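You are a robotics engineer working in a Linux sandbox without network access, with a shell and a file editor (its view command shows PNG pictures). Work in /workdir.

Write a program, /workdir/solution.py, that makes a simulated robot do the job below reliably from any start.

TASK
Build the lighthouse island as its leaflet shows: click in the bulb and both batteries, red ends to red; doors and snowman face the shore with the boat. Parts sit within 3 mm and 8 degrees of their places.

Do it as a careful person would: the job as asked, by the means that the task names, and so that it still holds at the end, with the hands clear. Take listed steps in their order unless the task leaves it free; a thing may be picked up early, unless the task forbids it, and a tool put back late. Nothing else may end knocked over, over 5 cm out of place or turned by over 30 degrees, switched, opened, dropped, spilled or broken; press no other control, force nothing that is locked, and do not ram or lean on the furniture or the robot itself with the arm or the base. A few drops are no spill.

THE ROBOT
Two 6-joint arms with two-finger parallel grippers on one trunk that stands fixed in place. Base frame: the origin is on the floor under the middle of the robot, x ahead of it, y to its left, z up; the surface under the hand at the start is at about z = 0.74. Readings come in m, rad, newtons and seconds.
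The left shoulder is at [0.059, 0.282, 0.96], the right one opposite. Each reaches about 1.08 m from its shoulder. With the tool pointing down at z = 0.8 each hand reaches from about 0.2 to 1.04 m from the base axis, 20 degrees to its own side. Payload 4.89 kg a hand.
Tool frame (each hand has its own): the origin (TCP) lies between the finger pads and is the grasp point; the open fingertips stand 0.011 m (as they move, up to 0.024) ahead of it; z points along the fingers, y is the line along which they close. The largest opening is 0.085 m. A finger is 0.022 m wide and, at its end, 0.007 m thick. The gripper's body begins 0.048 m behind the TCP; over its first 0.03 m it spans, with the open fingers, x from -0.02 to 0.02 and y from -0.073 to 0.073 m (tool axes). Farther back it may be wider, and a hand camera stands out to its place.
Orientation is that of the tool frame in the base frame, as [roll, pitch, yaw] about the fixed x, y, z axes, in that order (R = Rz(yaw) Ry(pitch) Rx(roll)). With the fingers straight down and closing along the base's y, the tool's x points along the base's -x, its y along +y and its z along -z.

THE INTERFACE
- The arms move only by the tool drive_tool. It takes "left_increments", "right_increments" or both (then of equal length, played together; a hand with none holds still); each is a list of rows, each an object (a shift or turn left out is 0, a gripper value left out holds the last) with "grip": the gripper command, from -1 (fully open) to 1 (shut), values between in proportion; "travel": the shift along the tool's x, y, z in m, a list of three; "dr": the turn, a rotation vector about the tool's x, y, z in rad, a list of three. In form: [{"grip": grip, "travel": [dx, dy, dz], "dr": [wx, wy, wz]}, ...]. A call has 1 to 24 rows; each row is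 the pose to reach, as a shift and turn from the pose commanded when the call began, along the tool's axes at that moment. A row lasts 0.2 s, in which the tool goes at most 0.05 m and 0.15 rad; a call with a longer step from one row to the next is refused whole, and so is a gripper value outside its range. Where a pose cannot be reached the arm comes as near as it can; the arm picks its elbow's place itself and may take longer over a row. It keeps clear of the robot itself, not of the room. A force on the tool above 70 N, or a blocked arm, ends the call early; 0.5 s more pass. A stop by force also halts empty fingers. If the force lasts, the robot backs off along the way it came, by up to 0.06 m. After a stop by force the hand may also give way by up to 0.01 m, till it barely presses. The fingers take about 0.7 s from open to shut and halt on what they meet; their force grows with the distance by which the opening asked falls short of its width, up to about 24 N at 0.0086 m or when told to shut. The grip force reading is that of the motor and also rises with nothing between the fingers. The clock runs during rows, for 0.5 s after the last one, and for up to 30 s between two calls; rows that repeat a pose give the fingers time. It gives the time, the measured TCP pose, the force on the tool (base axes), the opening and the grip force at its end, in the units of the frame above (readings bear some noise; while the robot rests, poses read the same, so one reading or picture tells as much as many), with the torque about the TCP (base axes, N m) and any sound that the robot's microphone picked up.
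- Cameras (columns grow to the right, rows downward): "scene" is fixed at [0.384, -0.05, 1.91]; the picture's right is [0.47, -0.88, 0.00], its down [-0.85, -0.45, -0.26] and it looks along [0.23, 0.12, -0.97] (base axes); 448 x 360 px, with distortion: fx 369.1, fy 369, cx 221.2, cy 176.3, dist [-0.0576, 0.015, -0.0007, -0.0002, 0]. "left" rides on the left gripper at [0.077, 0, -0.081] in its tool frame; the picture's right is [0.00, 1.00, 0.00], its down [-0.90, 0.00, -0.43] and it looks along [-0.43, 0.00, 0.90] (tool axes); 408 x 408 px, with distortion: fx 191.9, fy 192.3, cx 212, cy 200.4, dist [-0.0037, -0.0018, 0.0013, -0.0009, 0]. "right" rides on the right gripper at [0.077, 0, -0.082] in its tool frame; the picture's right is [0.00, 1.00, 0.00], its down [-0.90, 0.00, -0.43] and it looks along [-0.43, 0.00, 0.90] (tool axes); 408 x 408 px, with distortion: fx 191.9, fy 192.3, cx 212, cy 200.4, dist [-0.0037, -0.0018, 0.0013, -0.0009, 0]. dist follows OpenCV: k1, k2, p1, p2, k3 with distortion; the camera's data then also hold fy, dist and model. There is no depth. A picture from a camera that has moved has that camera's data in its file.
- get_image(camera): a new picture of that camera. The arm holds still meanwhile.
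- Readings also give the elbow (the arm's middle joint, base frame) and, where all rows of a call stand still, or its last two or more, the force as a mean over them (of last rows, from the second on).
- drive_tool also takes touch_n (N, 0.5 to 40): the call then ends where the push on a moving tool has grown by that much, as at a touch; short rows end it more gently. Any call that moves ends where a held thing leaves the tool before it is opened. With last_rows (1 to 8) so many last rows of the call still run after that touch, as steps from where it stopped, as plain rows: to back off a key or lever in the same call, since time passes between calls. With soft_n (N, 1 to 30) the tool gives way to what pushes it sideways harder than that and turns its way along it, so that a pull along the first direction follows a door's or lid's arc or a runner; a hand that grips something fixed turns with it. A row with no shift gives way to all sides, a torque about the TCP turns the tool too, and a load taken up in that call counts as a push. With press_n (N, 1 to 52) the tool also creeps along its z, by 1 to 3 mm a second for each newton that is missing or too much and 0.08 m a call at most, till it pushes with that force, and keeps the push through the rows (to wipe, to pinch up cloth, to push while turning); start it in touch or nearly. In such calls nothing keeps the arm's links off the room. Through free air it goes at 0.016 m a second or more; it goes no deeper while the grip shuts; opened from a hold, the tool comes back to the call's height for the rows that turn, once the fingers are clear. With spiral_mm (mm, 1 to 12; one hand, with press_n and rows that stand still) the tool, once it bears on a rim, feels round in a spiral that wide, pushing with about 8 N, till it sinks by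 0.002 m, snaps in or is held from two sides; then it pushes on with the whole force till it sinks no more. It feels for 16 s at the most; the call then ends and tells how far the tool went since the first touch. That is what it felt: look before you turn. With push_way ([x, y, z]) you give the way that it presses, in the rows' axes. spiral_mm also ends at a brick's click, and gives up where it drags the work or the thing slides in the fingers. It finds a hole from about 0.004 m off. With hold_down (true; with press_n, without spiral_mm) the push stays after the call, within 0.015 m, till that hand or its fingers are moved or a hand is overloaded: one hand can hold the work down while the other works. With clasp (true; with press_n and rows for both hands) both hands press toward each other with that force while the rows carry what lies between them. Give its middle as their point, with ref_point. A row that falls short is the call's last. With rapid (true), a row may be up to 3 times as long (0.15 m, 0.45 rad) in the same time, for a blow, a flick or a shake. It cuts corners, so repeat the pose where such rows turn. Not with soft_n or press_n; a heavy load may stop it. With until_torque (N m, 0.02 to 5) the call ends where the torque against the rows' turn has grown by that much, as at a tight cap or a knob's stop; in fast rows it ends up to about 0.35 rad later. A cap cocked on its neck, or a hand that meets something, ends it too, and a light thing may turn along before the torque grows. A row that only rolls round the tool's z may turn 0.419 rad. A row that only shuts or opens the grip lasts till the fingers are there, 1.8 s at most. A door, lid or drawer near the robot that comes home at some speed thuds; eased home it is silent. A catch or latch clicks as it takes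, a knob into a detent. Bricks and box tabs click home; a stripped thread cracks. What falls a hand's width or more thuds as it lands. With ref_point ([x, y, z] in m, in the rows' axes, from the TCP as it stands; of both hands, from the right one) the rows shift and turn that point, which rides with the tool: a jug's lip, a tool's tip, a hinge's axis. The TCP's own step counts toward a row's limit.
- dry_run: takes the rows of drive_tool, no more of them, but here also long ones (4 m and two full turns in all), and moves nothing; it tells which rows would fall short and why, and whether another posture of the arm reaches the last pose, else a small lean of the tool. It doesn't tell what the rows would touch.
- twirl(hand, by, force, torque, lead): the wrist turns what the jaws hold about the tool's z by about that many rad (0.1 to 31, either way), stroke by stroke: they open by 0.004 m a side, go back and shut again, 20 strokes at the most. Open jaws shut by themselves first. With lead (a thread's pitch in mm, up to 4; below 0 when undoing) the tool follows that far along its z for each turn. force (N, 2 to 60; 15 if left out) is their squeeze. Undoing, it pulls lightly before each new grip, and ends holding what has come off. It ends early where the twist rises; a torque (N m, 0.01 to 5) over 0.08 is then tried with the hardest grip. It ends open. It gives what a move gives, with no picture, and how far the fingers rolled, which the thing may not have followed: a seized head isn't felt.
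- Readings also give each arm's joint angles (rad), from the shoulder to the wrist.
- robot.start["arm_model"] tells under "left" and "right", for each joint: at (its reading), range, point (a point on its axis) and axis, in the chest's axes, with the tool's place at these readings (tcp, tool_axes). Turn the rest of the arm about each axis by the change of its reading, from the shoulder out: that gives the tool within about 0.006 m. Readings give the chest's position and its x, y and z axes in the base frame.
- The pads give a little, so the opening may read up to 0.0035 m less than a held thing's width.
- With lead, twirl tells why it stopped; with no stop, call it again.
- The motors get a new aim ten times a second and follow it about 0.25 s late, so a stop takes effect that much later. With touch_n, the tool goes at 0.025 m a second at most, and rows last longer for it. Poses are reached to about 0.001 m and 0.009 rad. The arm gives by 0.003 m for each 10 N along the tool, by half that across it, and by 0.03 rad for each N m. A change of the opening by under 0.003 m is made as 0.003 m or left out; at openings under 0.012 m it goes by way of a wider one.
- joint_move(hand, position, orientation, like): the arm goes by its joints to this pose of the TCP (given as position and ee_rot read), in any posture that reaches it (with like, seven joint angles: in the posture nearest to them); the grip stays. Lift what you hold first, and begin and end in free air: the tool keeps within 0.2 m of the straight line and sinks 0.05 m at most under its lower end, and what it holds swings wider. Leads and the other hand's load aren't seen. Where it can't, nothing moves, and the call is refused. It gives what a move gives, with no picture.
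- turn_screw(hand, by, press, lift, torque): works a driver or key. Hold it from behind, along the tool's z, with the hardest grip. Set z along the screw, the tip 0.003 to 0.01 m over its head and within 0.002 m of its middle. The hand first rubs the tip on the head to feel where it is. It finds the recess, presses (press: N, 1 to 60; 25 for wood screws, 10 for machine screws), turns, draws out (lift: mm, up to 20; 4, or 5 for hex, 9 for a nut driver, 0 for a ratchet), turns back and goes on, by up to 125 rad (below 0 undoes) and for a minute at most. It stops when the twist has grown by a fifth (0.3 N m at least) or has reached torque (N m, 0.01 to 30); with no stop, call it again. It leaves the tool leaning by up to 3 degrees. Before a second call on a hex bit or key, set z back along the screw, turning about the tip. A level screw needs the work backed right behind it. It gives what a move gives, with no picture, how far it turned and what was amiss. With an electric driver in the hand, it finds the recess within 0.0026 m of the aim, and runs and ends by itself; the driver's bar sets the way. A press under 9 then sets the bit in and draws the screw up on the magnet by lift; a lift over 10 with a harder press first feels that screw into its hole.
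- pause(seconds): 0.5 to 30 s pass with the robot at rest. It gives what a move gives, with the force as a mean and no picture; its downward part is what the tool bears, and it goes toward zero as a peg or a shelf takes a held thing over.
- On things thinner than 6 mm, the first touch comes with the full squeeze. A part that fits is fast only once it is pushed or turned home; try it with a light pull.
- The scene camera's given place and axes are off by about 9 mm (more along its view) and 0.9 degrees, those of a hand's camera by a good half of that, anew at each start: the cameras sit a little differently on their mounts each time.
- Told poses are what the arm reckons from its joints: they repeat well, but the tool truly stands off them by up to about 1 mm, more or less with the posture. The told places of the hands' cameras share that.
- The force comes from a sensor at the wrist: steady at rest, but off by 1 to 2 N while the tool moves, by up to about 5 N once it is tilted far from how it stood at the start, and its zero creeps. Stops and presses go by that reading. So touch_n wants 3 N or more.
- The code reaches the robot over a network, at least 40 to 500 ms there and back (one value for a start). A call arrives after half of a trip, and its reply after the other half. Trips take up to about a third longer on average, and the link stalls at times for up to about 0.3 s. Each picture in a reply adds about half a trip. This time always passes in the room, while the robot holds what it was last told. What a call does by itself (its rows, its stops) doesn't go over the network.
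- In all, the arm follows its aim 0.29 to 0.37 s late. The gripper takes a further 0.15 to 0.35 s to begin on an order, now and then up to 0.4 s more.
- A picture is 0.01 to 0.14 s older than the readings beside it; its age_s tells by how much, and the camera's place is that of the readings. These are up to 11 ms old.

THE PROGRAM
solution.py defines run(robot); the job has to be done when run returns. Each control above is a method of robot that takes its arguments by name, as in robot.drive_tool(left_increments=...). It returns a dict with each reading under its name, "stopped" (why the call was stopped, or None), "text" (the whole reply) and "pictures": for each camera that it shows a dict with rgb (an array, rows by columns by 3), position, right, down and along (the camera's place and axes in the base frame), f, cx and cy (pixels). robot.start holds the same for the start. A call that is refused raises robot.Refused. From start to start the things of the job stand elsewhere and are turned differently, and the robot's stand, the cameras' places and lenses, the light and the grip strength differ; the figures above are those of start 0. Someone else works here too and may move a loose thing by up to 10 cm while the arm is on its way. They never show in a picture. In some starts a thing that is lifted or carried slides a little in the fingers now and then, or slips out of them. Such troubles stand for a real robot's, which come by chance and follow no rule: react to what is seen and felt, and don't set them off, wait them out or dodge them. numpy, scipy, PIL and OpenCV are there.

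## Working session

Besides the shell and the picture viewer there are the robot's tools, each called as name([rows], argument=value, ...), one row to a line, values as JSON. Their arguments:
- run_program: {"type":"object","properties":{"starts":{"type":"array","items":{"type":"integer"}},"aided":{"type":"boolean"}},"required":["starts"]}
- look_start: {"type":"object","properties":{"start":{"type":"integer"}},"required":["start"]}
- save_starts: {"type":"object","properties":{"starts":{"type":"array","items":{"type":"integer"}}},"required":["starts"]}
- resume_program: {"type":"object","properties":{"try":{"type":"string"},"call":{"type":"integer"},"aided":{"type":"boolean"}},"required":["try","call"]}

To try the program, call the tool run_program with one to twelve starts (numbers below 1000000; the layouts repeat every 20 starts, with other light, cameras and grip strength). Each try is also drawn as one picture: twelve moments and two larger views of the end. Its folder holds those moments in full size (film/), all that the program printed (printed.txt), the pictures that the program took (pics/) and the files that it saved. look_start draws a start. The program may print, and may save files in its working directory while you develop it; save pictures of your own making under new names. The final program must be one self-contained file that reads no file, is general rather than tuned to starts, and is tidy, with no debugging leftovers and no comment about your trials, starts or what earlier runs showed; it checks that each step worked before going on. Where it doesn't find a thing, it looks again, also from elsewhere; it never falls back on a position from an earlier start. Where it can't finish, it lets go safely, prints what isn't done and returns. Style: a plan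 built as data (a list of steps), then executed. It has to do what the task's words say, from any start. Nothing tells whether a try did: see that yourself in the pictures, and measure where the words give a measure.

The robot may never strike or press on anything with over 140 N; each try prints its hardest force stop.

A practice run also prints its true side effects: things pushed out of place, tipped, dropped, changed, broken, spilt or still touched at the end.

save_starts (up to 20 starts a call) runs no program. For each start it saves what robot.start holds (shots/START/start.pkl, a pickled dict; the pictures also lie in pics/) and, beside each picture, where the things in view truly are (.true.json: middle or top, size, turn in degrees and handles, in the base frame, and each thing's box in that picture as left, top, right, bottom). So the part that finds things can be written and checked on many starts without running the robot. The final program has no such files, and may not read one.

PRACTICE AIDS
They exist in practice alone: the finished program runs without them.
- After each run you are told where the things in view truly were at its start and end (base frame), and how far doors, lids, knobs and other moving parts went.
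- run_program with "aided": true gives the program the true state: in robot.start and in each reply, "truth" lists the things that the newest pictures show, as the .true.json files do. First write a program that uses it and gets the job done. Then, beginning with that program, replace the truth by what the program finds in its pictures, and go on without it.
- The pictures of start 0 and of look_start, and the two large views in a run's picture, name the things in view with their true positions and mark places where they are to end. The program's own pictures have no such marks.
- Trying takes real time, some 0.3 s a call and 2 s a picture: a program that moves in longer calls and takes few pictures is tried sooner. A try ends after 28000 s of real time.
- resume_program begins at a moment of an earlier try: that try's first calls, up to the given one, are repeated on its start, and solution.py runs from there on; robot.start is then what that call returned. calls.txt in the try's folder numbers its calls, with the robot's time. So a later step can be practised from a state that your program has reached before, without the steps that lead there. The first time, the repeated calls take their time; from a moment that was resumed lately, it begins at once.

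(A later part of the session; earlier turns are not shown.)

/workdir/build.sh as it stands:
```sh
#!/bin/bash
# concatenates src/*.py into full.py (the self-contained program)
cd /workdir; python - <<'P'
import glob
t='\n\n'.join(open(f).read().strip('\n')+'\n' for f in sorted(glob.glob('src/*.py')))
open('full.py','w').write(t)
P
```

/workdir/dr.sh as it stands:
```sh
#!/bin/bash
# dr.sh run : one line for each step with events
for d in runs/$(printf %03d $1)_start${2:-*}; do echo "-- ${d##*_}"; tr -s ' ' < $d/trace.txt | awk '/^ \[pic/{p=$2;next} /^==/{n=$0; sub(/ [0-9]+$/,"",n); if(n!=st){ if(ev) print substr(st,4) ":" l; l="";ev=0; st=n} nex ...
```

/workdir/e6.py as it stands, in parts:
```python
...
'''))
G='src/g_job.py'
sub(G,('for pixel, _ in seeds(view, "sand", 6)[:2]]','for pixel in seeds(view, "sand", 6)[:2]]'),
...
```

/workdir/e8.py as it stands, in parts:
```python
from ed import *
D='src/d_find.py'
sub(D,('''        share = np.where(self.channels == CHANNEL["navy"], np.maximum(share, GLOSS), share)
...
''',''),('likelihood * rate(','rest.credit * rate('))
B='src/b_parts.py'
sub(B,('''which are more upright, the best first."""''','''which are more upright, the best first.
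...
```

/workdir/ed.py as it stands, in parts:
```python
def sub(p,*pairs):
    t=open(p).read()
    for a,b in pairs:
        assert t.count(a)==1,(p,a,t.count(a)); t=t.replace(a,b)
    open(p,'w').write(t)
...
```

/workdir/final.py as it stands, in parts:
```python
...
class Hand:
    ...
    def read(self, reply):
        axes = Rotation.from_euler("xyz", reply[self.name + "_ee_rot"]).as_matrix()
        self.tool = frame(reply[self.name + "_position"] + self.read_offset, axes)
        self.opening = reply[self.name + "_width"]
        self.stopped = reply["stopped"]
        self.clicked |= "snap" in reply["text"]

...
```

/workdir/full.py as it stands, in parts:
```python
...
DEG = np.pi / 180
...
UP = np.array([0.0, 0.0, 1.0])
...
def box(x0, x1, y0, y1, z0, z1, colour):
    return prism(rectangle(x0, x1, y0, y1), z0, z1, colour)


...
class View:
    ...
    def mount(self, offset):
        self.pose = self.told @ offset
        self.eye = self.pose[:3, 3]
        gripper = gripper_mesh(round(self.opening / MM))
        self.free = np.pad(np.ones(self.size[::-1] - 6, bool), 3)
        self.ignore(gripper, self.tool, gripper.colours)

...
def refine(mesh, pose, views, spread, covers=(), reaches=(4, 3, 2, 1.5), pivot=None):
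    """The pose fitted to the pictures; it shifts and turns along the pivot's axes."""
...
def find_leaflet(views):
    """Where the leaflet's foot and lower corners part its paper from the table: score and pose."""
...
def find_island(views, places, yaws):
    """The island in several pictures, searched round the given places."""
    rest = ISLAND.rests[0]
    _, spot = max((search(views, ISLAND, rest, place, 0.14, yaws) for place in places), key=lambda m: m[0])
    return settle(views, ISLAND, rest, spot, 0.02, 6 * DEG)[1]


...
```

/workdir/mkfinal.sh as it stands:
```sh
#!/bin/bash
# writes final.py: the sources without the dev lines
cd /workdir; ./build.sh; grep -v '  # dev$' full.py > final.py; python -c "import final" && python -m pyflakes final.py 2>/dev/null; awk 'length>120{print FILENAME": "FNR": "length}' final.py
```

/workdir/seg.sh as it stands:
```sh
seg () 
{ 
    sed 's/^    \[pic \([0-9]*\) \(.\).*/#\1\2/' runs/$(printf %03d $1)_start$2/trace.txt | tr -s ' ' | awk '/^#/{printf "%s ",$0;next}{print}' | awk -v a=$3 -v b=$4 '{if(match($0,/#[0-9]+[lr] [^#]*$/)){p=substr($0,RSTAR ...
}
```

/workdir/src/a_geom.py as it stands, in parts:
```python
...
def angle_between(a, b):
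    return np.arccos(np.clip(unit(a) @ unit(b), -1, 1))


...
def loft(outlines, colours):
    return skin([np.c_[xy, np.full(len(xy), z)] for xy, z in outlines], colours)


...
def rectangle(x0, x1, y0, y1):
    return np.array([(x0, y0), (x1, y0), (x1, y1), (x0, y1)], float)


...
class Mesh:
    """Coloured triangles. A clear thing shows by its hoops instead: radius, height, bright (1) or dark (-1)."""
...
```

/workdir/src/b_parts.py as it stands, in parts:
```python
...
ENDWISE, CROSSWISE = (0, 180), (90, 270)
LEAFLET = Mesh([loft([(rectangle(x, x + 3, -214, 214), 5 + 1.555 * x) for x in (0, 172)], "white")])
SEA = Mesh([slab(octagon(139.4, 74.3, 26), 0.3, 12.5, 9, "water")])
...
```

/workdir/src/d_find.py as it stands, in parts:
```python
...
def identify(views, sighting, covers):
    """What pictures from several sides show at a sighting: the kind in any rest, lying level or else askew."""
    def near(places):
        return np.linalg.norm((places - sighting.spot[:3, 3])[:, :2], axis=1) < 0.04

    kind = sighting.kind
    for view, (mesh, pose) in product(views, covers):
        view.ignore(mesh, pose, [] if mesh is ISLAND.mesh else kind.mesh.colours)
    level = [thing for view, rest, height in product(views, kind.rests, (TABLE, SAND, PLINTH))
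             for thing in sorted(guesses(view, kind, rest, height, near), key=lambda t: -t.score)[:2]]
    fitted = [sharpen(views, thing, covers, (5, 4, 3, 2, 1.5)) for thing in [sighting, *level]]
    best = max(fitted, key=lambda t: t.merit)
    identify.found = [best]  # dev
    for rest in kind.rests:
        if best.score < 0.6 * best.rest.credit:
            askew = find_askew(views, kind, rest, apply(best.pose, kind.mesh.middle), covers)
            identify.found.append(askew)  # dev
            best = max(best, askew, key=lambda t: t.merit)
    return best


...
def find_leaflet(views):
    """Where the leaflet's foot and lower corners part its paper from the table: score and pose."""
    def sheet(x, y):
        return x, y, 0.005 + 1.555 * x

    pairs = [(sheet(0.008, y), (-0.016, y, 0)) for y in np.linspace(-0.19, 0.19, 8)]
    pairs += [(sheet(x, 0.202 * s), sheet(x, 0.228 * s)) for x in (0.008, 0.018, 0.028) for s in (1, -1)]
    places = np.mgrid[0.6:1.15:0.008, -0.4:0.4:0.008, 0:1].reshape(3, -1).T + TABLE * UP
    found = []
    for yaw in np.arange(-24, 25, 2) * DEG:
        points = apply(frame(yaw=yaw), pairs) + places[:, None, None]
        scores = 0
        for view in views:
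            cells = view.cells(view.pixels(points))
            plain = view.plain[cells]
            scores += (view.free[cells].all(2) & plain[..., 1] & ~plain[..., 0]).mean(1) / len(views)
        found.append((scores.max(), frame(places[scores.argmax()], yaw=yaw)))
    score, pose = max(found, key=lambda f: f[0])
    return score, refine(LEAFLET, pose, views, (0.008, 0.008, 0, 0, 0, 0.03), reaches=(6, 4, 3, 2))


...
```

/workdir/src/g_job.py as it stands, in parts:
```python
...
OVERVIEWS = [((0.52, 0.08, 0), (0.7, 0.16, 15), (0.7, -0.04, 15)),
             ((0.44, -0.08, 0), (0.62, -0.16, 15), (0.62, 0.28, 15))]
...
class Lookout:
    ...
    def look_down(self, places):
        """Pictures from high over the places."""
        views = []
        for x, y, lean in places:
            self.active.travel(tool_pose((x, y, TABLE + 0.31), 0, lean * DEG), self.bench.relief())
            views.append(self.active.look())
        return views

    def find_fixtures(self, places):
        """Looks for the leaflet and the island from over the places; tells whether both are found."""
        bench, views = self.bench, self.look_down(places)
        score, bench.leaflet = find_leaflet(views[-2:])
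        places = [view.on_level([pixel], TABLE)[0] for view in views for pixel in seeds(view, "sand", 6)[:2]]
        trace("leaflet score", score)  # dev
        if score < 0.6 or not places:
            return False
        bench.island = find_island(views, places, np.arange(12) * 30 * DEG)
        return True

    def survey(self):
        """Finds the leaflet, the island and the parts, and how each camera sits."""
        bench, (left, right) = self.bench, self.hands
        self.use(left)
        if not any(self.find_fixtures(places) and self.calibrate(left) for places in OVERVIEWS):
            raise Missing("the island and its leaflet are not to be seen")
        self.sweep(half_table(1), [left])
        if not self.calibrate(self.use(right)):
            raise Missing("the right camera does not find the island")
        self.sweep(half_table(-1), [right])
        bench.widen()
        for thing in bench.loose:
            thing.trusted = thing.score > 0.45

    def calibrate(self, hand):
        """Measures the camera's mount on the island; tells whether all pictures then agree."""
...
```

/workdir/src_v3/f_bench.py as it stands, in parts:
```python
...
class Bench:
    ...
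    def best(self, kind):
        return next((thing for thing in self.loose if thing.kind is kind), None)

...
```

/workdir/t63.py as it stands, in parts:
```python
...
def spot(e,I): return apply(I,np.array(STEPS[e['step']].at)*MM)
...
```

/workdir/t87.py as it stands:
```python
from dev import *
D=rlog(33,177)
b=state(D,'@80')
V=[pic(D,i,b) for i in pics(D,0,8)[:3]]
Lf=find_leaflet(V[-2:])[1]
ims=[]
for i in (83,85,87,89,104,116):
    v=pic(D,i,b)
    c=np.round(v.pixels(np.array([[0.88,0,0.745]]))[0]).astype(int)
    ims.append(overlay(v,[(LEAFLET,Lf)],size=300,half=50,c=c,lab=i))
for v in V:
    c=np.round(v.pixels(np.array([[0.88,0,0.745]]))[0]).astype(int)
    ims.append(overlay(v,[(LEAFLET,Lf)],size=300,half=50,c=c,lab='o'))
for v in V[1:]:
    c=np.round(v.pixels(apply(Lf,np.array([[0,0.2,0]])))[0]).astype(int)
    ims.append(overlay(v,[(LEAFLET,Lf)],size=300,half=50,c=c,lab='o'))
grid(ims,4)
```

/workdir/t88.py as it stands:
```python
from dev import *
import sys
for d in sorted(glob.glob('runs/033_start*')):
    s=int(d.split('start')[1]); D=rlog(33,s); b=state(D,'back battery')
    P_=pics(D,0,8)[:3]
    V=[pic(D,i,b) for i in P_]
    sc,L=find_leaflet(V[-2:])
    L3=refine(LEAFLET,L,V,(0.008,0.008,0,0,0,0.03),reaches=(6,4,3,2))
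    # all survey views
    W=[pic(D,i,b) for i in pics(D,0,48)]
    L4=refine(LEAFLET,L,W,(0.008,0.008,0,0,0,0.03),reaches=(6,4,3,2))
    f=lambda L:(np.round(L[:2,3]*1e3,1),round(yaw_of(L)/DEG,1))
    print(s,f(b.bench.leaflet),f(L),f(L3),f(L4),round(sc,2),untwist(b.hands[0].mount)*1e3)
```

View /workdir/v/a.png

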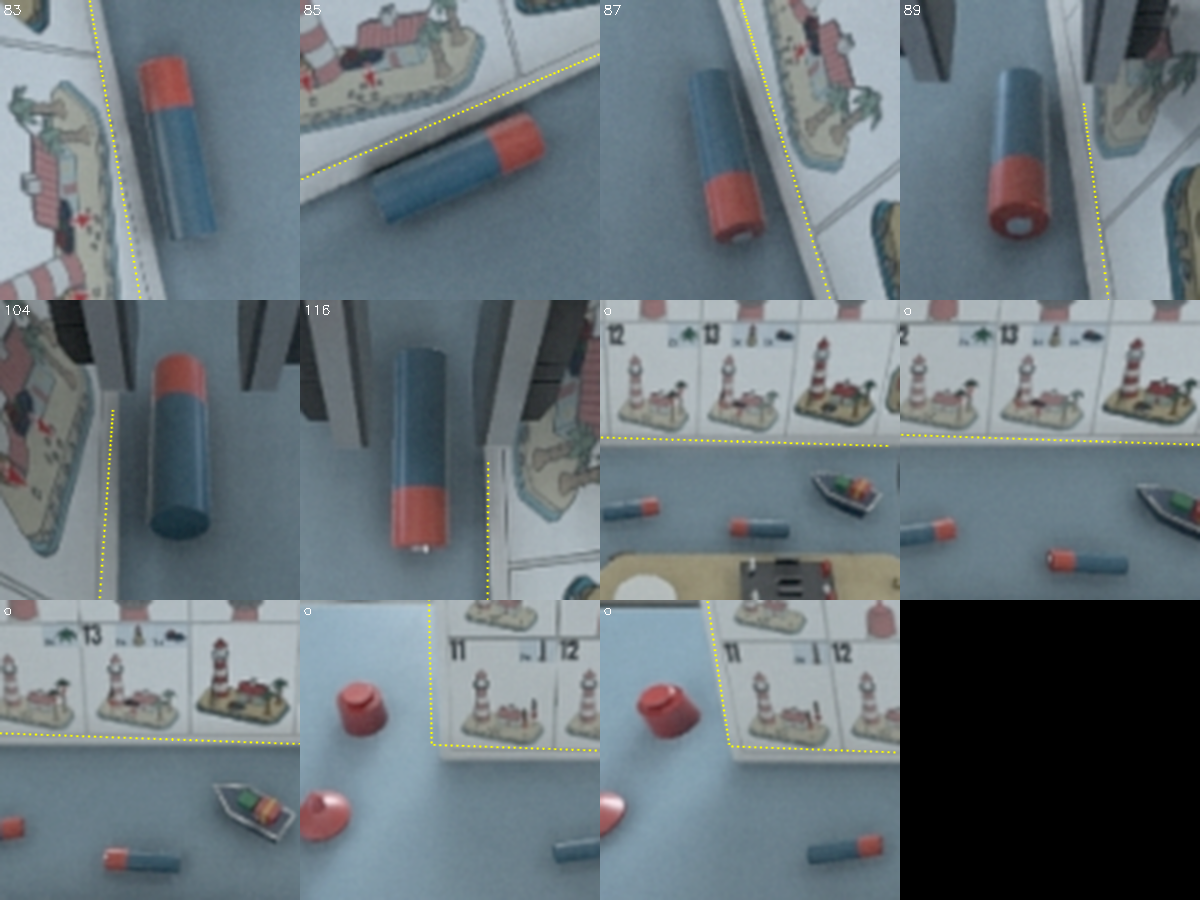

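```bash
cd /workdir && cat > e9.py <<'EOF'
from ed import *
sub('src/b_parts.py',('''LEAFLET = Mesh([loft([(rectangle(x, x + 3, -214, 214), 5 + 1.555 * x) for x in (0, 172)], "white")])''',
'''LEAFLET = Mesh([loft([(rectangle(x, x + 3, -214, 214), 5 + 1.555 * x) for x in (0, 172)], "white"),
                box(-7, 0, -212, 212, 0, 6.5, "white")])'''))
sub('src/g_job.py',('''        """Looks for the leaflet and the island from over the places; tells whether both are found."""
        bench, views = self.bench, self.look_down(places)
''','''        """Looks for the leaflet and the island from over the places; tells whether both are found and measured."""
        bench, hand, views = self.bench, self.active, self.look_down(places)
'''),('''        bench.island = find_island(views, places, np.arange(12) * 30 * DEG)
        return True
''','''        bench.island = find_island(views, places, np.arange(12) * 30 * DEG)
        if not self.calibrate(hand):
            return False
        for view in views:
            view.mount(hand.mount)
        bench.leaflet = find_leaflet(views[-2:])[1]
        return True
'''),('''        if not any(self.find_fixtures(places) and self.calibrate(left) for places in OVERVIEWS):''','''        if not any(map(self.find_fixtures, OVERVIEWS)):'''))
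EOF
python e9.py && ./build.sh && python t87.py && python t88.py | sed 's/array//g; s/np.float64//g' | cut -c1-110
```

```text
160 (([933.4,  68. ]), (-4.6)) (([939.3,  62.5]), (-1.6)) (([940. ,  62.9]), (-1.9)) (([940.1,  61.6]), (-2.0)
162 (([840.4, -64.6]), (1.2)) (([849.1, -61.6]), (-0.4)) (([850.9, -62.7]), (0.1)) (([850.2, -62. ]), (0.1)) 1
163 (([887.7,  13.2]), (-1.6)) (([895.5,  19.4]), (-3.0)) (([897.3,  17.2]), (-2.5)) (([897.8,  18.7]), (-2.1)
165 (([ 898.6, -121.8]), (-1.8)) (([ 917.6, -128.6]), (-1.2)) (([ 918.1, -129. ]), (-1.1)) (([ 917.4, -128.1])
168 (([773. , -27.1]), (-1.1)) (([780.1, -16.2]), (-5.0)) (([780.4, -16.3]), (-5.0)) (([779.8, -15.4]), (-5.1)
171 (([909.8, -41.5]), (-1.7)) (([917.9, -43.2]), (-3.2)) (([921.1, -45.2]), (-2.3)) (([919.4, -43.7]), (-2.8)
173 (([887.5, -98.6]), (-0.4)) (([902.6, -96.2]), (-0.3)) (([904.3, -96.9]), (0.1)) (([902.6, -98.4]), (-0.5))
174 (([924.9, -91.3]), (0.5)) (([942.2, -94.3]), (-1.2)) (([942.9, -94.3]), (-1.2)) (([942.6, -96.5]), (-0.4))
177 (([895.4,  -1. ]), (-1.7)) (([892.2,  10.2]), (-1.5)) (([895.8,   7.4]), (-0.3)) (([893.4,   8.8]), (-0.9)
179 (([845.2, -67. ]), (3.8)) (([858.2, -67.3]), (3.4)) (([859.7, -68.2]), (3.8)) (([857.7, -67.4]), (3.6)) 1.
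```

View /workdir/v/a.png

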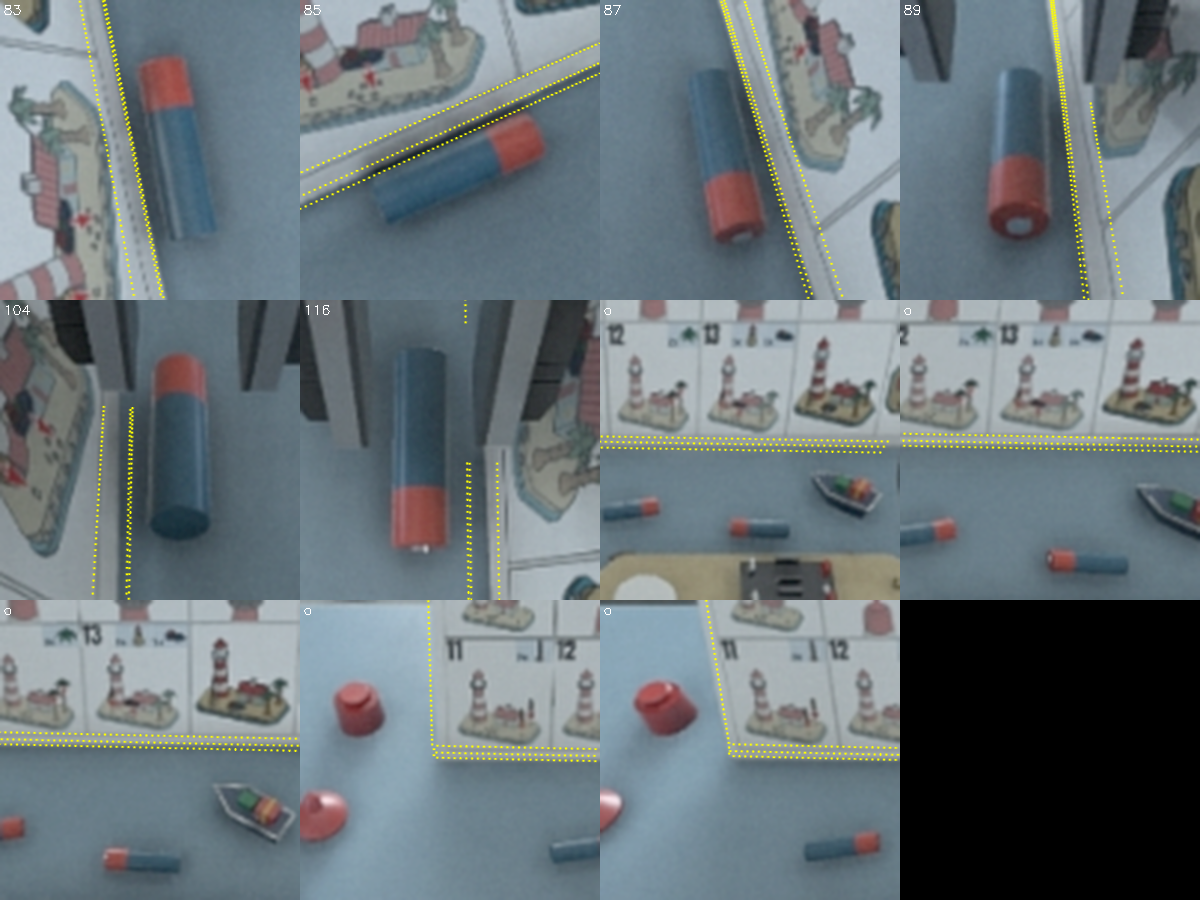

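```bash
cd /workdir && cat > e9.py <<'EOF'
from ed import *
sub('src/b_parts.py',('''LEAFLET = Mesh([loft([(rectangle(x, x + 3, -214, 214), 5 + 1.555 * x) for x in (0, 172)], "white"),
                box(-7, 0, -212, 212, 0, 6.5, "white")])''',
'''PAPER = loft([(rectangle(x, x + 3, -214, 214), 5 + 1.555 * x) for x in (0, 172)], "white")
LEAFLET = Mesh([PAPER, box(-7, 3, -214, 214, 0, 9, "white")])'''))
sub('src/d_find.py',('''refine(LEAFLET, pose, views''','''refine(Mesh([PAPER]), pose, views'''))
EOF
python e9.py && ./build.sh && . ./seg.sh; seg 33 168 478 530 | head -70
```

```text
#478r check front palm crown [0.04 0.24 0. 0. 0.55] 0.81
== snowman 478
thing 0 [ 0.66 -0.23 0.74] 0.6
#480r refind snowman 0.59 [0.01 0.17] 0.
front snowman 1.33 -69.14 0.77
#482r refind snowman 0.61 [-0.07 0.24] 0.
front snowman 1.28 -69.27 0.95
route right 1.8 50.73 20. 0. 14.
#484r refind snowman 0.61 [-0.28 -0.19] 0.
gripped snowman 18.9 [-0.61 0.22 0.17] [ 1.5 -1.3 0.7]
#487r held [ 0.33 0.02 -0. ] 0.7
#490r load 0.78
island [0.53 0.48] -0. 0.59
#493r load 0.66
set snowman 0 -0.86 [0.42 0.11] [ 0.4 -1.3 3.7] False False 20.07 [0. 0.]
#496r island [0.52 0.05] 0.02 0.68
check snowman [ 0.03 -0.5 0. 0. 0. ] 0.74
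front snowman 1.2 -8.29 0.94
#498r island [-0.12 -0.15] -0.04 0.69
check snowman [ 0.07 -0.54 0. 0. 0. ] 0.76
front snowman 1.3 -8.49 0.92
PRINT snowman: the snowman is out of place
TROUBLE the snowman is out of place
#500r #502r #504r study snowman 3 0 [0.53 0.04 0.76] 0.24 0.49
thing 0 [0.53 0.04 0.76] 0.49
#506r refind snowman 0.33 [0.39 0.3 ] 0.
front snowman 1.16 -96.13 0.55
#508r refind snowman 0.38 [ 0.11 -0.02] 0.
front snowman 1.45 -97.32 0.97
route right 1.24 6.31 20. 0. 14.
#510r refind snowman 0.36 [-0.26 -0.25] -0.
gripped snowman 18.3 [ 0.49 -0.25 0.23] [ 1.3 -1.2 1.4]
#513r held [0.72 0.06 0. ] 0.71
#515r load 0.87
island [-0.36 0.32] -0.03 0.63
#518r load 0.82
set snowman 0 -0.69 [ 0.65 -0.09] [ 3.5 -1.6 4.7] False False 19.84 [0. 0.]
#521r island [ 0.23 -0.45] 0.06 0.72
check snowman [ 0.09 -0.46 0. 0. -0. ] 0.77
front snowman 1.15 0.77 0.98
== boat 521
thing 0 [ 0.43 -0.04 0.74] 0.55
route right 5.75 11.44 -10. 0. 14.
#523r refind boat 0.53 [1.04 0.69] -0.02
gripped boat 25.2 [0.3 0.13 0.31] [ 0.2 -0.6 -0.1]
#526r held [ 0. 0.08 -0.08] 0.72
DROP boat [ 0.49 -0.04 0.81]
PRINT boat: the boat slipped out of the fingers
TROUBLE the boat slipped out of the fingers
```

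```bash
cd /workdir && . ./seg.sh; seg 33 173 535 600 | head -70
```

```text
#536l island [0.98 1.82] 0.41 0.67
check snowman [-0.07 -0.72 0. 0. 0. ] 0.74
front snowman 1.28 -0.31 1.
== boat 536
thing 0 [ 0.6 -0.23 0.74] 0.69
route left 5.92 -94.73 -10. 0. 14.
#538l refind boat 0.63 [1.56 1.64] 0.39
gripped boat 25.3 [0.53 0.06 1.03] [ 1. -0.1 2.3]
#541l held [-0.3 0.46 0.7 ] 0.74
#543l load 0.91
island [-0.12 0.14] -0.1 0.69
#546l load 0.91
set boat 0 -0.23 [ 0.19 -0.42] [ 0.8 -0.8 2.1] True False -9.96 [0. 0.]
#549l island [-0.16 0.01] -0.01 0.8
check boat [ 0.39 -0.11 0. 0. 0.09] 0.79
== roof 549
#551l check roof [0.6 1.08 0. 0. 0.43] 0.78
== dome 551
#553l check dome [0.63 0.21 0. 0. 0. ] 0.82
== back palm crown 553
#556r check back palm crown [-1.35 -2.51 0. 0. 1.54] 0.77
#558r check back palm crown [-1.32 -2.72 0. 0. 1.67] 0.77
PRINT back palm crown: the back palm crown is out of place
TROUBLE the back palm crown is out of place
#560r #562r #564r study palm crown 3 0 [ 0.71 -0.1 0.83] 0. 0.74
thing 0 [ 0.71 -0.1 0.83] 0.74
route right 0.03 73.01 -0. 0. 14.
#566r refind palm crown 0.73 [ 0.18 -0.36] -0.25
gripped palm crown 13.6 [-0.32 -0.09 -0.16] [ 1.4 0.1 -0.7]
#569r held [ 0.05 0.26 -0.14] 0.73
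#571r load 0.84
under [ 2.09 -0.56 0. ] 0.82
#574r load 0.88
set back palm crown 0 0.04 [0.01 0.24] [0.8 0.5 0.9] True False -0.07 [0. 0.]
#577r check back palm crown [-0.18 -0.24 0. 0. 0.33] 0.8
== front palm crown 577
#579r check front palm crown [-1.64 0.23 0. 0. -0.42] 0.83
== snowman 579
lag 0 [ 2.09 -1.44 0.35] [0.27 0.18 0.16]
lag 1 [ 1.81 -1.14 0.14] [0.27 0.12 0.16]
#584l island [ 0.55 -0.08] 0.19 0.66
check snowman [-0.22 0.31 0. 0. 0. ] 0.75
front snowman 1.16 0.67 1.
== boat 584
#586l island [-0.71 -0.08] -0.01 0.62
check boat [-0.12 -0.45 0. 0. 0.09] 0.76
== roof 586
#588l check roof [-0.39 0.1 0. 0. 0.13] 0.86
== dome 588
#590l check dome [ 0.03 -0.44 0. 0. -0. ] 0.85
== back palm crown 590
#593r check back palm crown [-0.38 0.19 0. 0. -0.29] 0.79
== front palm crown 593
#595r check front palm crown [ 0.15 0.14 0. 0. -0.2 ] 0.82
== snowman 595
#598l island [0.55 0.29] -0.05 0.65
check snowman [ 0.08 -0.13 0. 0. 0. ] 0.78
front snowman 1.25 0.58 1.
== boat 598
#600l island [-0.36 -0.08] 0.06 0.68
check boat [0.06 0.05 0. 0. 0.22] 0.77
PRINT The lighthouse island is built.
TRUE cottage [ 0.04 -0.21 0.2 ] 0. 0
TRUE roof [ 0.04 -0.21 0.35] 0. 0
TRUE widest ring [ 0.28 1.06 -0.5 ] 0. 0
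TRUE wide ring [ 0.28 1.06 -0.5 ] 0. 0
TRUE medium ring [ 0.28 1.06 -0.5 ] 0. 0
TRUE narrow ring [ 0.28 1.06 -0.5 ] 0. 0
TRUE narrowest ring [ 0.28 1.06 -0.5 ] 0. 0
TRUE gallery [ 0.28 1.06 -0.55] 0. 0
```

```bash
cd /workdir && cat > e9.py <<'EOF'
from ed import *
sub('src/d_find.py',('''        if best.score < 0.6 * best.rest.credit:
''','''        if best.score < 0.6 * best.rest.credit or angle_between(best.spot[:3, 2], UP) > 30 * DEG:
'''))
EOF
python e9.py && ./build.sh; cat dev_main.py; grep -h "^DROP" runs/0[23]*/trace.txt | sed 's/\[.*//' | sort | uniq -c | sort -rn; for r in $(seq 20 33); do ./dr.sh $r "*" 200 40 2>/dev/null | grep -E "^(roof|cottage)" | sed "s/^/$r /"; done
```

```text
import sys; sys.path.insert(0,'/workdir')
import full,numpy as np
from full import *
from devlog import *
MODE=open('/workdir/mode.txt').read().split()
OPT=dict(m.split('=') for m in MODE if '=' in m)
TRUE={'widest tower ring':WIDEST,'wide tower ring':WIDE,'medium tower ring':MEDIUM,'narrow tower ring':NARROW,'narrowest tower ring':NARROWEST,'lighthouse gallery':GALLERY,'lantern pane':PANE,'lantern dome':DOME,'keeper cottage':COTTAGE,'cottage roof':ROOF,'palm trunk':TRUNK,'palm crown':CROWN,'little rowboat':BOAT,'beacon bulb':BULB,'sand snowman':SNOWMAN}
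def verdict(log):
    T=[r['truth'] for n,k,r in log if r.get('truth')]
    if not T: return ''
    T=[t['things'] if isinstance(t,dict) else t for t in T]
    isl=[t for L in T for t in L if t['name']=='island base'][-1]; I=frame((*isl['centre'][:2],TABLE),yaw=isl['yaw']*DEG); out=[]
    for step in PLAN:
        seat=I@step.seat; mid=apply(seat,step.kind.mesh.middle*(step.kind is BOAT,0,1))
        for L in T[::-1]:
            C=[t for t in L if TRUE.get(t['name'],BATTERY if 'batter' in t['name'] else None) is step.kind and np.linalg.norm(t['centre']-mid)<0.014]
            if C: break
        else: out.append(step.name+' unseen'); continue
        t=C[0]; d=(t['centre']-mid)@I[:3,:3]/MM; yaw=wrap((t['yaw']-isl['yaw'])*DEG)/DEG
        if step.kind is ROOF: yaw=(yaw+90)%180-90
        if not (step.kind.front or step.kind in (ROOF,BOAT)): yaw=0
        full.trace('TRUE',step.name,d,float(yaw),t['tilt'])
        if np.hypot(*d[:2])>2.6 or abs(d[2])>1.6 or abs(yaw)>4.5 or (t['tilt']>3 and step.kind is not BATTERY): out.append(f"{step.name} {d.round(1)} yaw {yaw:.0f} tilt {t['tilt']}")
    return 'VERDICT '+('; '.join(out) or 'ok')
def run(robot):
    robot=Logged(robot); states={}; last=[None]
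    full.print=lambda *a: (full.trace('PRINT',*a), print(*a) if str(a[0]).startswith(('Not done','The light')) else None)
    def mark(b,step):
        states.setdefault(step.name,(len(robot.log)-1,dump(b))); states['@%d'%(len(robot.log)-1)]=(len(robot.log)-1,dump(b))
        if step is not last[0]: full.trace('==',step.name,len(robot.log)-1)
        last[0]=step
    aim=full.Builder.take_aim
    rng=np.random.default_rng(int(robot.start['pictures']['left']['rgb'].sum()) if 'left' in (robot.start.get('pictures') or {}) else int(time.time()))
    pool=[s.name for s in full.PLAN if 'only' not in OPT or s.name.split()[-1] in OPT['only'].split(',')]
    todo=list(rng.choice(pool,min(int(MODE[1]),len(pool)),replace=False))*int(OPT.get('again',1))
    def dropping(b,step,route,turn):
        if step.name in todo and ('edge' in MODE or 'top' in MODE):
            todo.remove(step.name); h=route.hand; relief=b.bench.relief(); mesh=step.kind.mesh
            for _ in range(300):
                O=octagon(0.137,0.072,0.027); k=rng.integers(8); e=O[k]+rng.uniform()*(O[(k+1)%8]-O[k])
                if rng.uniform()>np.linalg.norm(O[(k+1)%8]-O[k])/0.22: continue
                e=e+rng.uniform(-0.008,0.008,2) if rng.uniform()<0.7*('edge' in MODE) else e*rng.uniform(0,0.9)
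                p=apply(b.bench.island,(*e,0)); tool=h.tool
                if 'tilt' in MODE and rng.uniform()<0.6: tool=tool_pose(tool[:3,3],yaw_of(tool),lean_of(tool)+rng.uniform(-0.3,0.7))
                tool=shifted(tool,(p-apply(tool@h.load.pose,mesh.middle))*(1,1,0)); pts=apply(tool,h.cloud())
                tool=shifted(tool,(relief.depths(pts,[8])[0].max()+rng.uniform(0.012,0.03))*UP)
                if apply(tool@h.load.pose,mesh.points)[:,2].min()<SAND+0.07 and np.isfinite(h.costs(tool[None],relief,h.cloud(OPEN),0.06)[0]):
                    h.travel(tool,relief); full.trace('DROP',step.name,p)
                    load,h.load=h.load,None
                    h.drive([h.aim,h.aim],min(load.width+0.012,full.OPEN)); h.drive(h.line(shifted(h.aim,0.03*UP))); h.load=load
                    h.set_opening(0); break
        if step.name in todo:
            todo.remove(step.name); h=route.hand; relief=b.bench.relief()
            tool=route.goal@full.inverse(h.load.pose)
            legs=h.path(h.aim,full.shifted(tool,0.05*full.UP),relief,h.cloud())
            if legs:
                rows=[h.rows(l) for l in legs]; n=len(rows[0]); rows=rows[0]+rows[1]
                k=max(n,int(n+(len(rows)-n)*rng.uniform(0.0,1.0))-3)
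                full.trace('DROP',step.name,rows[k][:3,3])
                load,h.load=h.load,None
                if k>20: h.drive(rows[:k-8]); rows=rows[k-8:]; k=8
                h.drive(rows[:k+4],min(load.width+0.008,full.OPEN),k); h.load=load
                h.set_opening(0)
        return aim(b,step,route,turn)
    def studied(b,sighting,views,thing):
        states['study%d'%(len(robot.log)-1)]=(len(robot.log)-1,dump(b,(b,sighting,len(views),thing)))
    full.Builder.studied=studied
    full.Builder.mark=mark; full.Builder.take_aim=dropping
    try:
        if MODE[0]=='resume':
            D=pickle.load(open('/workdir/runs/%s/log.pkl'%MODE[2],'rb')); b=robot.builder=undump(D['states']['@'+MODE[3]][1],robot)
            keep=[s.name for s in full.PLAN].index(' '.join(m for m in MODE[4:] if '=' not in m)); plan=full.Bench.undone
            full.Bench.undone=lambda self: [s for s in plan(self) if full.PLAN.index(s)<=keep]
            try: b.work()
            except Trouble as e: print(e); full.trace('PRINT',e)
            b.leave(); print([s.name for s in b.bench.undone()])
        else:
            full.run(robot)
            v=verdict(robot.log); print(v); full.trace(v)
        states['end']=(len(robot.log)-1,dump(robot.builder))
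    except Exception as e:
        print(repr(e)); full.trace(traceback.format_exc())
    finally: robot.save(states={k:v for k,v in states.items() if v}); full.Builder.take_aim=aim
     21 DROP pane 
     19 DROP snowman 
     14 DROP medium ring 
     13 DROP back battery 
     12 DROP roof 
     11 DROP cottage 
     10 DROP front palm crown 
      9 DROP wide ring 
      9 DROP dome 
      9 DROP bulb 
      9 DROP back palm crown 
      8 DROP narrow ring 
      8 DROP front battery 
      8 DROP back palm trunk 
      7 DROP gallery 
      6 DROP widest ring 
      6 DROP front palm trunk 
      5 DROP boat 
      4 DROP narrowest ring 
21 cottage: |r0 0.66 <fingers missed the cottage #104> |r0 0.54
21 cottage: |r0 0.72 SLID0.34
21 roof: |r0 0.89 <roof slipped out of the fingers #121> |r0 0.85
22 cottage: |r0 0.66 <cottage is not as it was seen #109> |r0 0.63
22 cottage: |r0 0.73 DROP[ 0.64 -0.26 0.81]#100
22 roof: |r0 0.87 DROP[ 0.55 -0.25 0.82]#129
22 roof: |r0 0.83 <roof is not as it was seen #133> |r0 0.78
22 cottage: |r0 0.63 DROP[ 0.82 -0.41 0.81]#115 |r0 0.56
22 roof: |r0 0.83 DROP[ 0.51 -0.02 0.86]#145
22 cottage: |r0 0.6 s s
26 cottage: |r0 0.68 DROP[0.49 0.04 0.74]#117
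26 cottage: |r0S 0.39 <cottage is not as it was seen #154>
26 cottage: |r0S 0.37 <cottage is not as it was seen #234>
26 cottage: <PRINT no cottage is to be seen #341>
26 roof: |r0 0.79 DROP[ 0.6 -0.05 0.74]#112
26 cottage: <cottage is out of place #123> |r0S 1. <cottage is not as it was seen #125>
26 cottage: |r0S 0.58 <cottage is not as it was seen #178>
26 cottage: <PRINT no cottage is to be seen #282>
26 cottage: |r0 0.65 <cottage has turned in the fingers #156> |r0 0.68 <island anew 0.59 [-44.88 -13.4 ] 7. #185> SLID0.2 <cottage has turned in the fingers #192> |r0 0.55 <cottage is not as it was seen 
26 roof: |r0 0.84 DROP[ 0.65 -0.13 0.74]#233
26 roof: |r0 0.46 <fingers met something beside the roof #244>
26 roof: |r0 0.51 <fingers met something beside the roof #251>
26 roof: |r0 0.53 <fingers met something beside the roof #258>
26 roof: |r0 0.5 <fingers met something beside the roof #270>
26 roof: |r0 0.47 <fingers met something beside the roof #283>
26 roof: |r0 0.51 <fingers met something beside the roof #294>
26 roof: |r0 0.52 <fingers met something beside the roof #305>
26 roof: |r0 0.51 s s s s s s s s s s s s s <roof does not go in #362> <TROUBLE there is no room to put the roof down #376> <TROUBLE there is no room to put the roof down #391> <TROUBLE there is no room 
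26 cottage: |r0 0.65 DROP[ 0.8 -0.06 0.74]#102
26 cottage: <PRINT no cottage is to be seen #212>
26 cottage: |r0 0.65 DROP[ 0.53 -0.18 0.74]#119
26 cottage: RESTAGE SLID0.09 |r0 0.44
26 roof: |r0 0.83 DROP[0.64 0.07 0.74]#260
26 roof: |r0 0.38 <fingers met something beside the roof #272> |r0 0.52 <fingers met something beside the roof #280>
26 roof: |r0 0.37 <fingers met something beside the roof #287>
26 roof: |r0 0.52 <fingers met something beside the roof #294> |r0 0.52 <fingers met something beside the roof #299> |r0 0.41 <fingers met something beside the roof #307> |r0 0.53 <fingers met something 
26 roof: |r0S 0.34 <fingers missed the roof #343> |r0 0.79
27 cottage: |r0 0.66 DROP[0.49 0.04 0.74]#125 ST(4d,0.49) |r0S 0.49 RESTAGE SLID0.38 |r0 0.7 SLID0.47
27 roof: |r0 0.76 <roof is not as it was seen #109> |r0 0.8 DROP[ 0.6 -0.05 0.74]#116 ST(35d,0.78) |r0S 0.78 RESTAGE |r0 0.81
27 roof: |r0 0.84 DROP[ 0.72 -0.12 0.74]#174 |r0 0.87
27 cottage: |r0 0.63 DROP[ 0.8 -0.06 0.74]#99 ST(18d,0.7) |r0S 0.7 RESTAGE ST(0d,0.67) |r0 0.67
27 roof: |r0 0.74 DROP[ 0.63 -0.04 0.74]#156 ST(1d,0.76) |r0 0.76 RESTAGE |r0 0.8
27 cottage: |r0 0.65 DROP[ 0.53 -0.18 0.74]#122 ST(90d,0.63) |r0S 0.63 RESTAGE <fingers met something beside the cottage #145> ST(89d,0.63) |r0S 0.63 RESTAGE <fingers met something beside the cottage #16
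29 cottage: |r0 0.67 SLID0.38
29 roof: |r0 0.84 <roof slipped out of the fingers #118> |r0 0.87 SLID0.62
30 roof: |r0 0.86 s s
31 cottage: |r0 0.61 s s
31 roof: |r0 0.76 SLID0.52
31 cottage: |r0 0.71 SLID0.46
31 roof: |r0 0.76 s s
33 roof: |r0 0.86 SLID0.62
33 roof: |r0 0.78 DROP[ 0.63 -0.36 0.82]#129 |r0 0.72
33 cottage: |r0 0.66 DROP[ 0.38 -0.29 0.83]#165 ST(0d,0.72) |r0 0.72
33 roof: |r0 0.73 DROP[ 0.75 -0.25 0.82]#165 |r0 0.73
33 cottage: |r0 0.66 DROP[ 0.59 -0.17 0.82]#105 ST(18d,0.69) |r0 0.69 RESTAGE ST(0d,0.7) |r0 0.7
33 cottage: |r0 0.72 DROP[ 0.67 -0.18 0.85]#271 ST(0d,0.64) |r0 0.64
33 roof: |r0 0.84 DROP[ 0.79 -0.15 0.87]#306 |r0 0.82
33 roof: |r0 0.85 DROP[ 0.68 -0.11 0.83]#136 |r0 0.8
```

```bash
cd /workdir && ./mkfinal.sh && python lint.py; awk 'length>120' final.py | head; cp final.py solution.py; cp final.py final_v4.py; rm -rf src_v6; cp -r src src_v6; wc -l solution.py; python -c "import ast;ast.parse(open('solution.py').read())"; df -h /workdir | tail -1; du -sh runs
```

```text
unused def run
2218 solution.py
/dev/vda        252G   16G   66G  20% /
15G	runs
```

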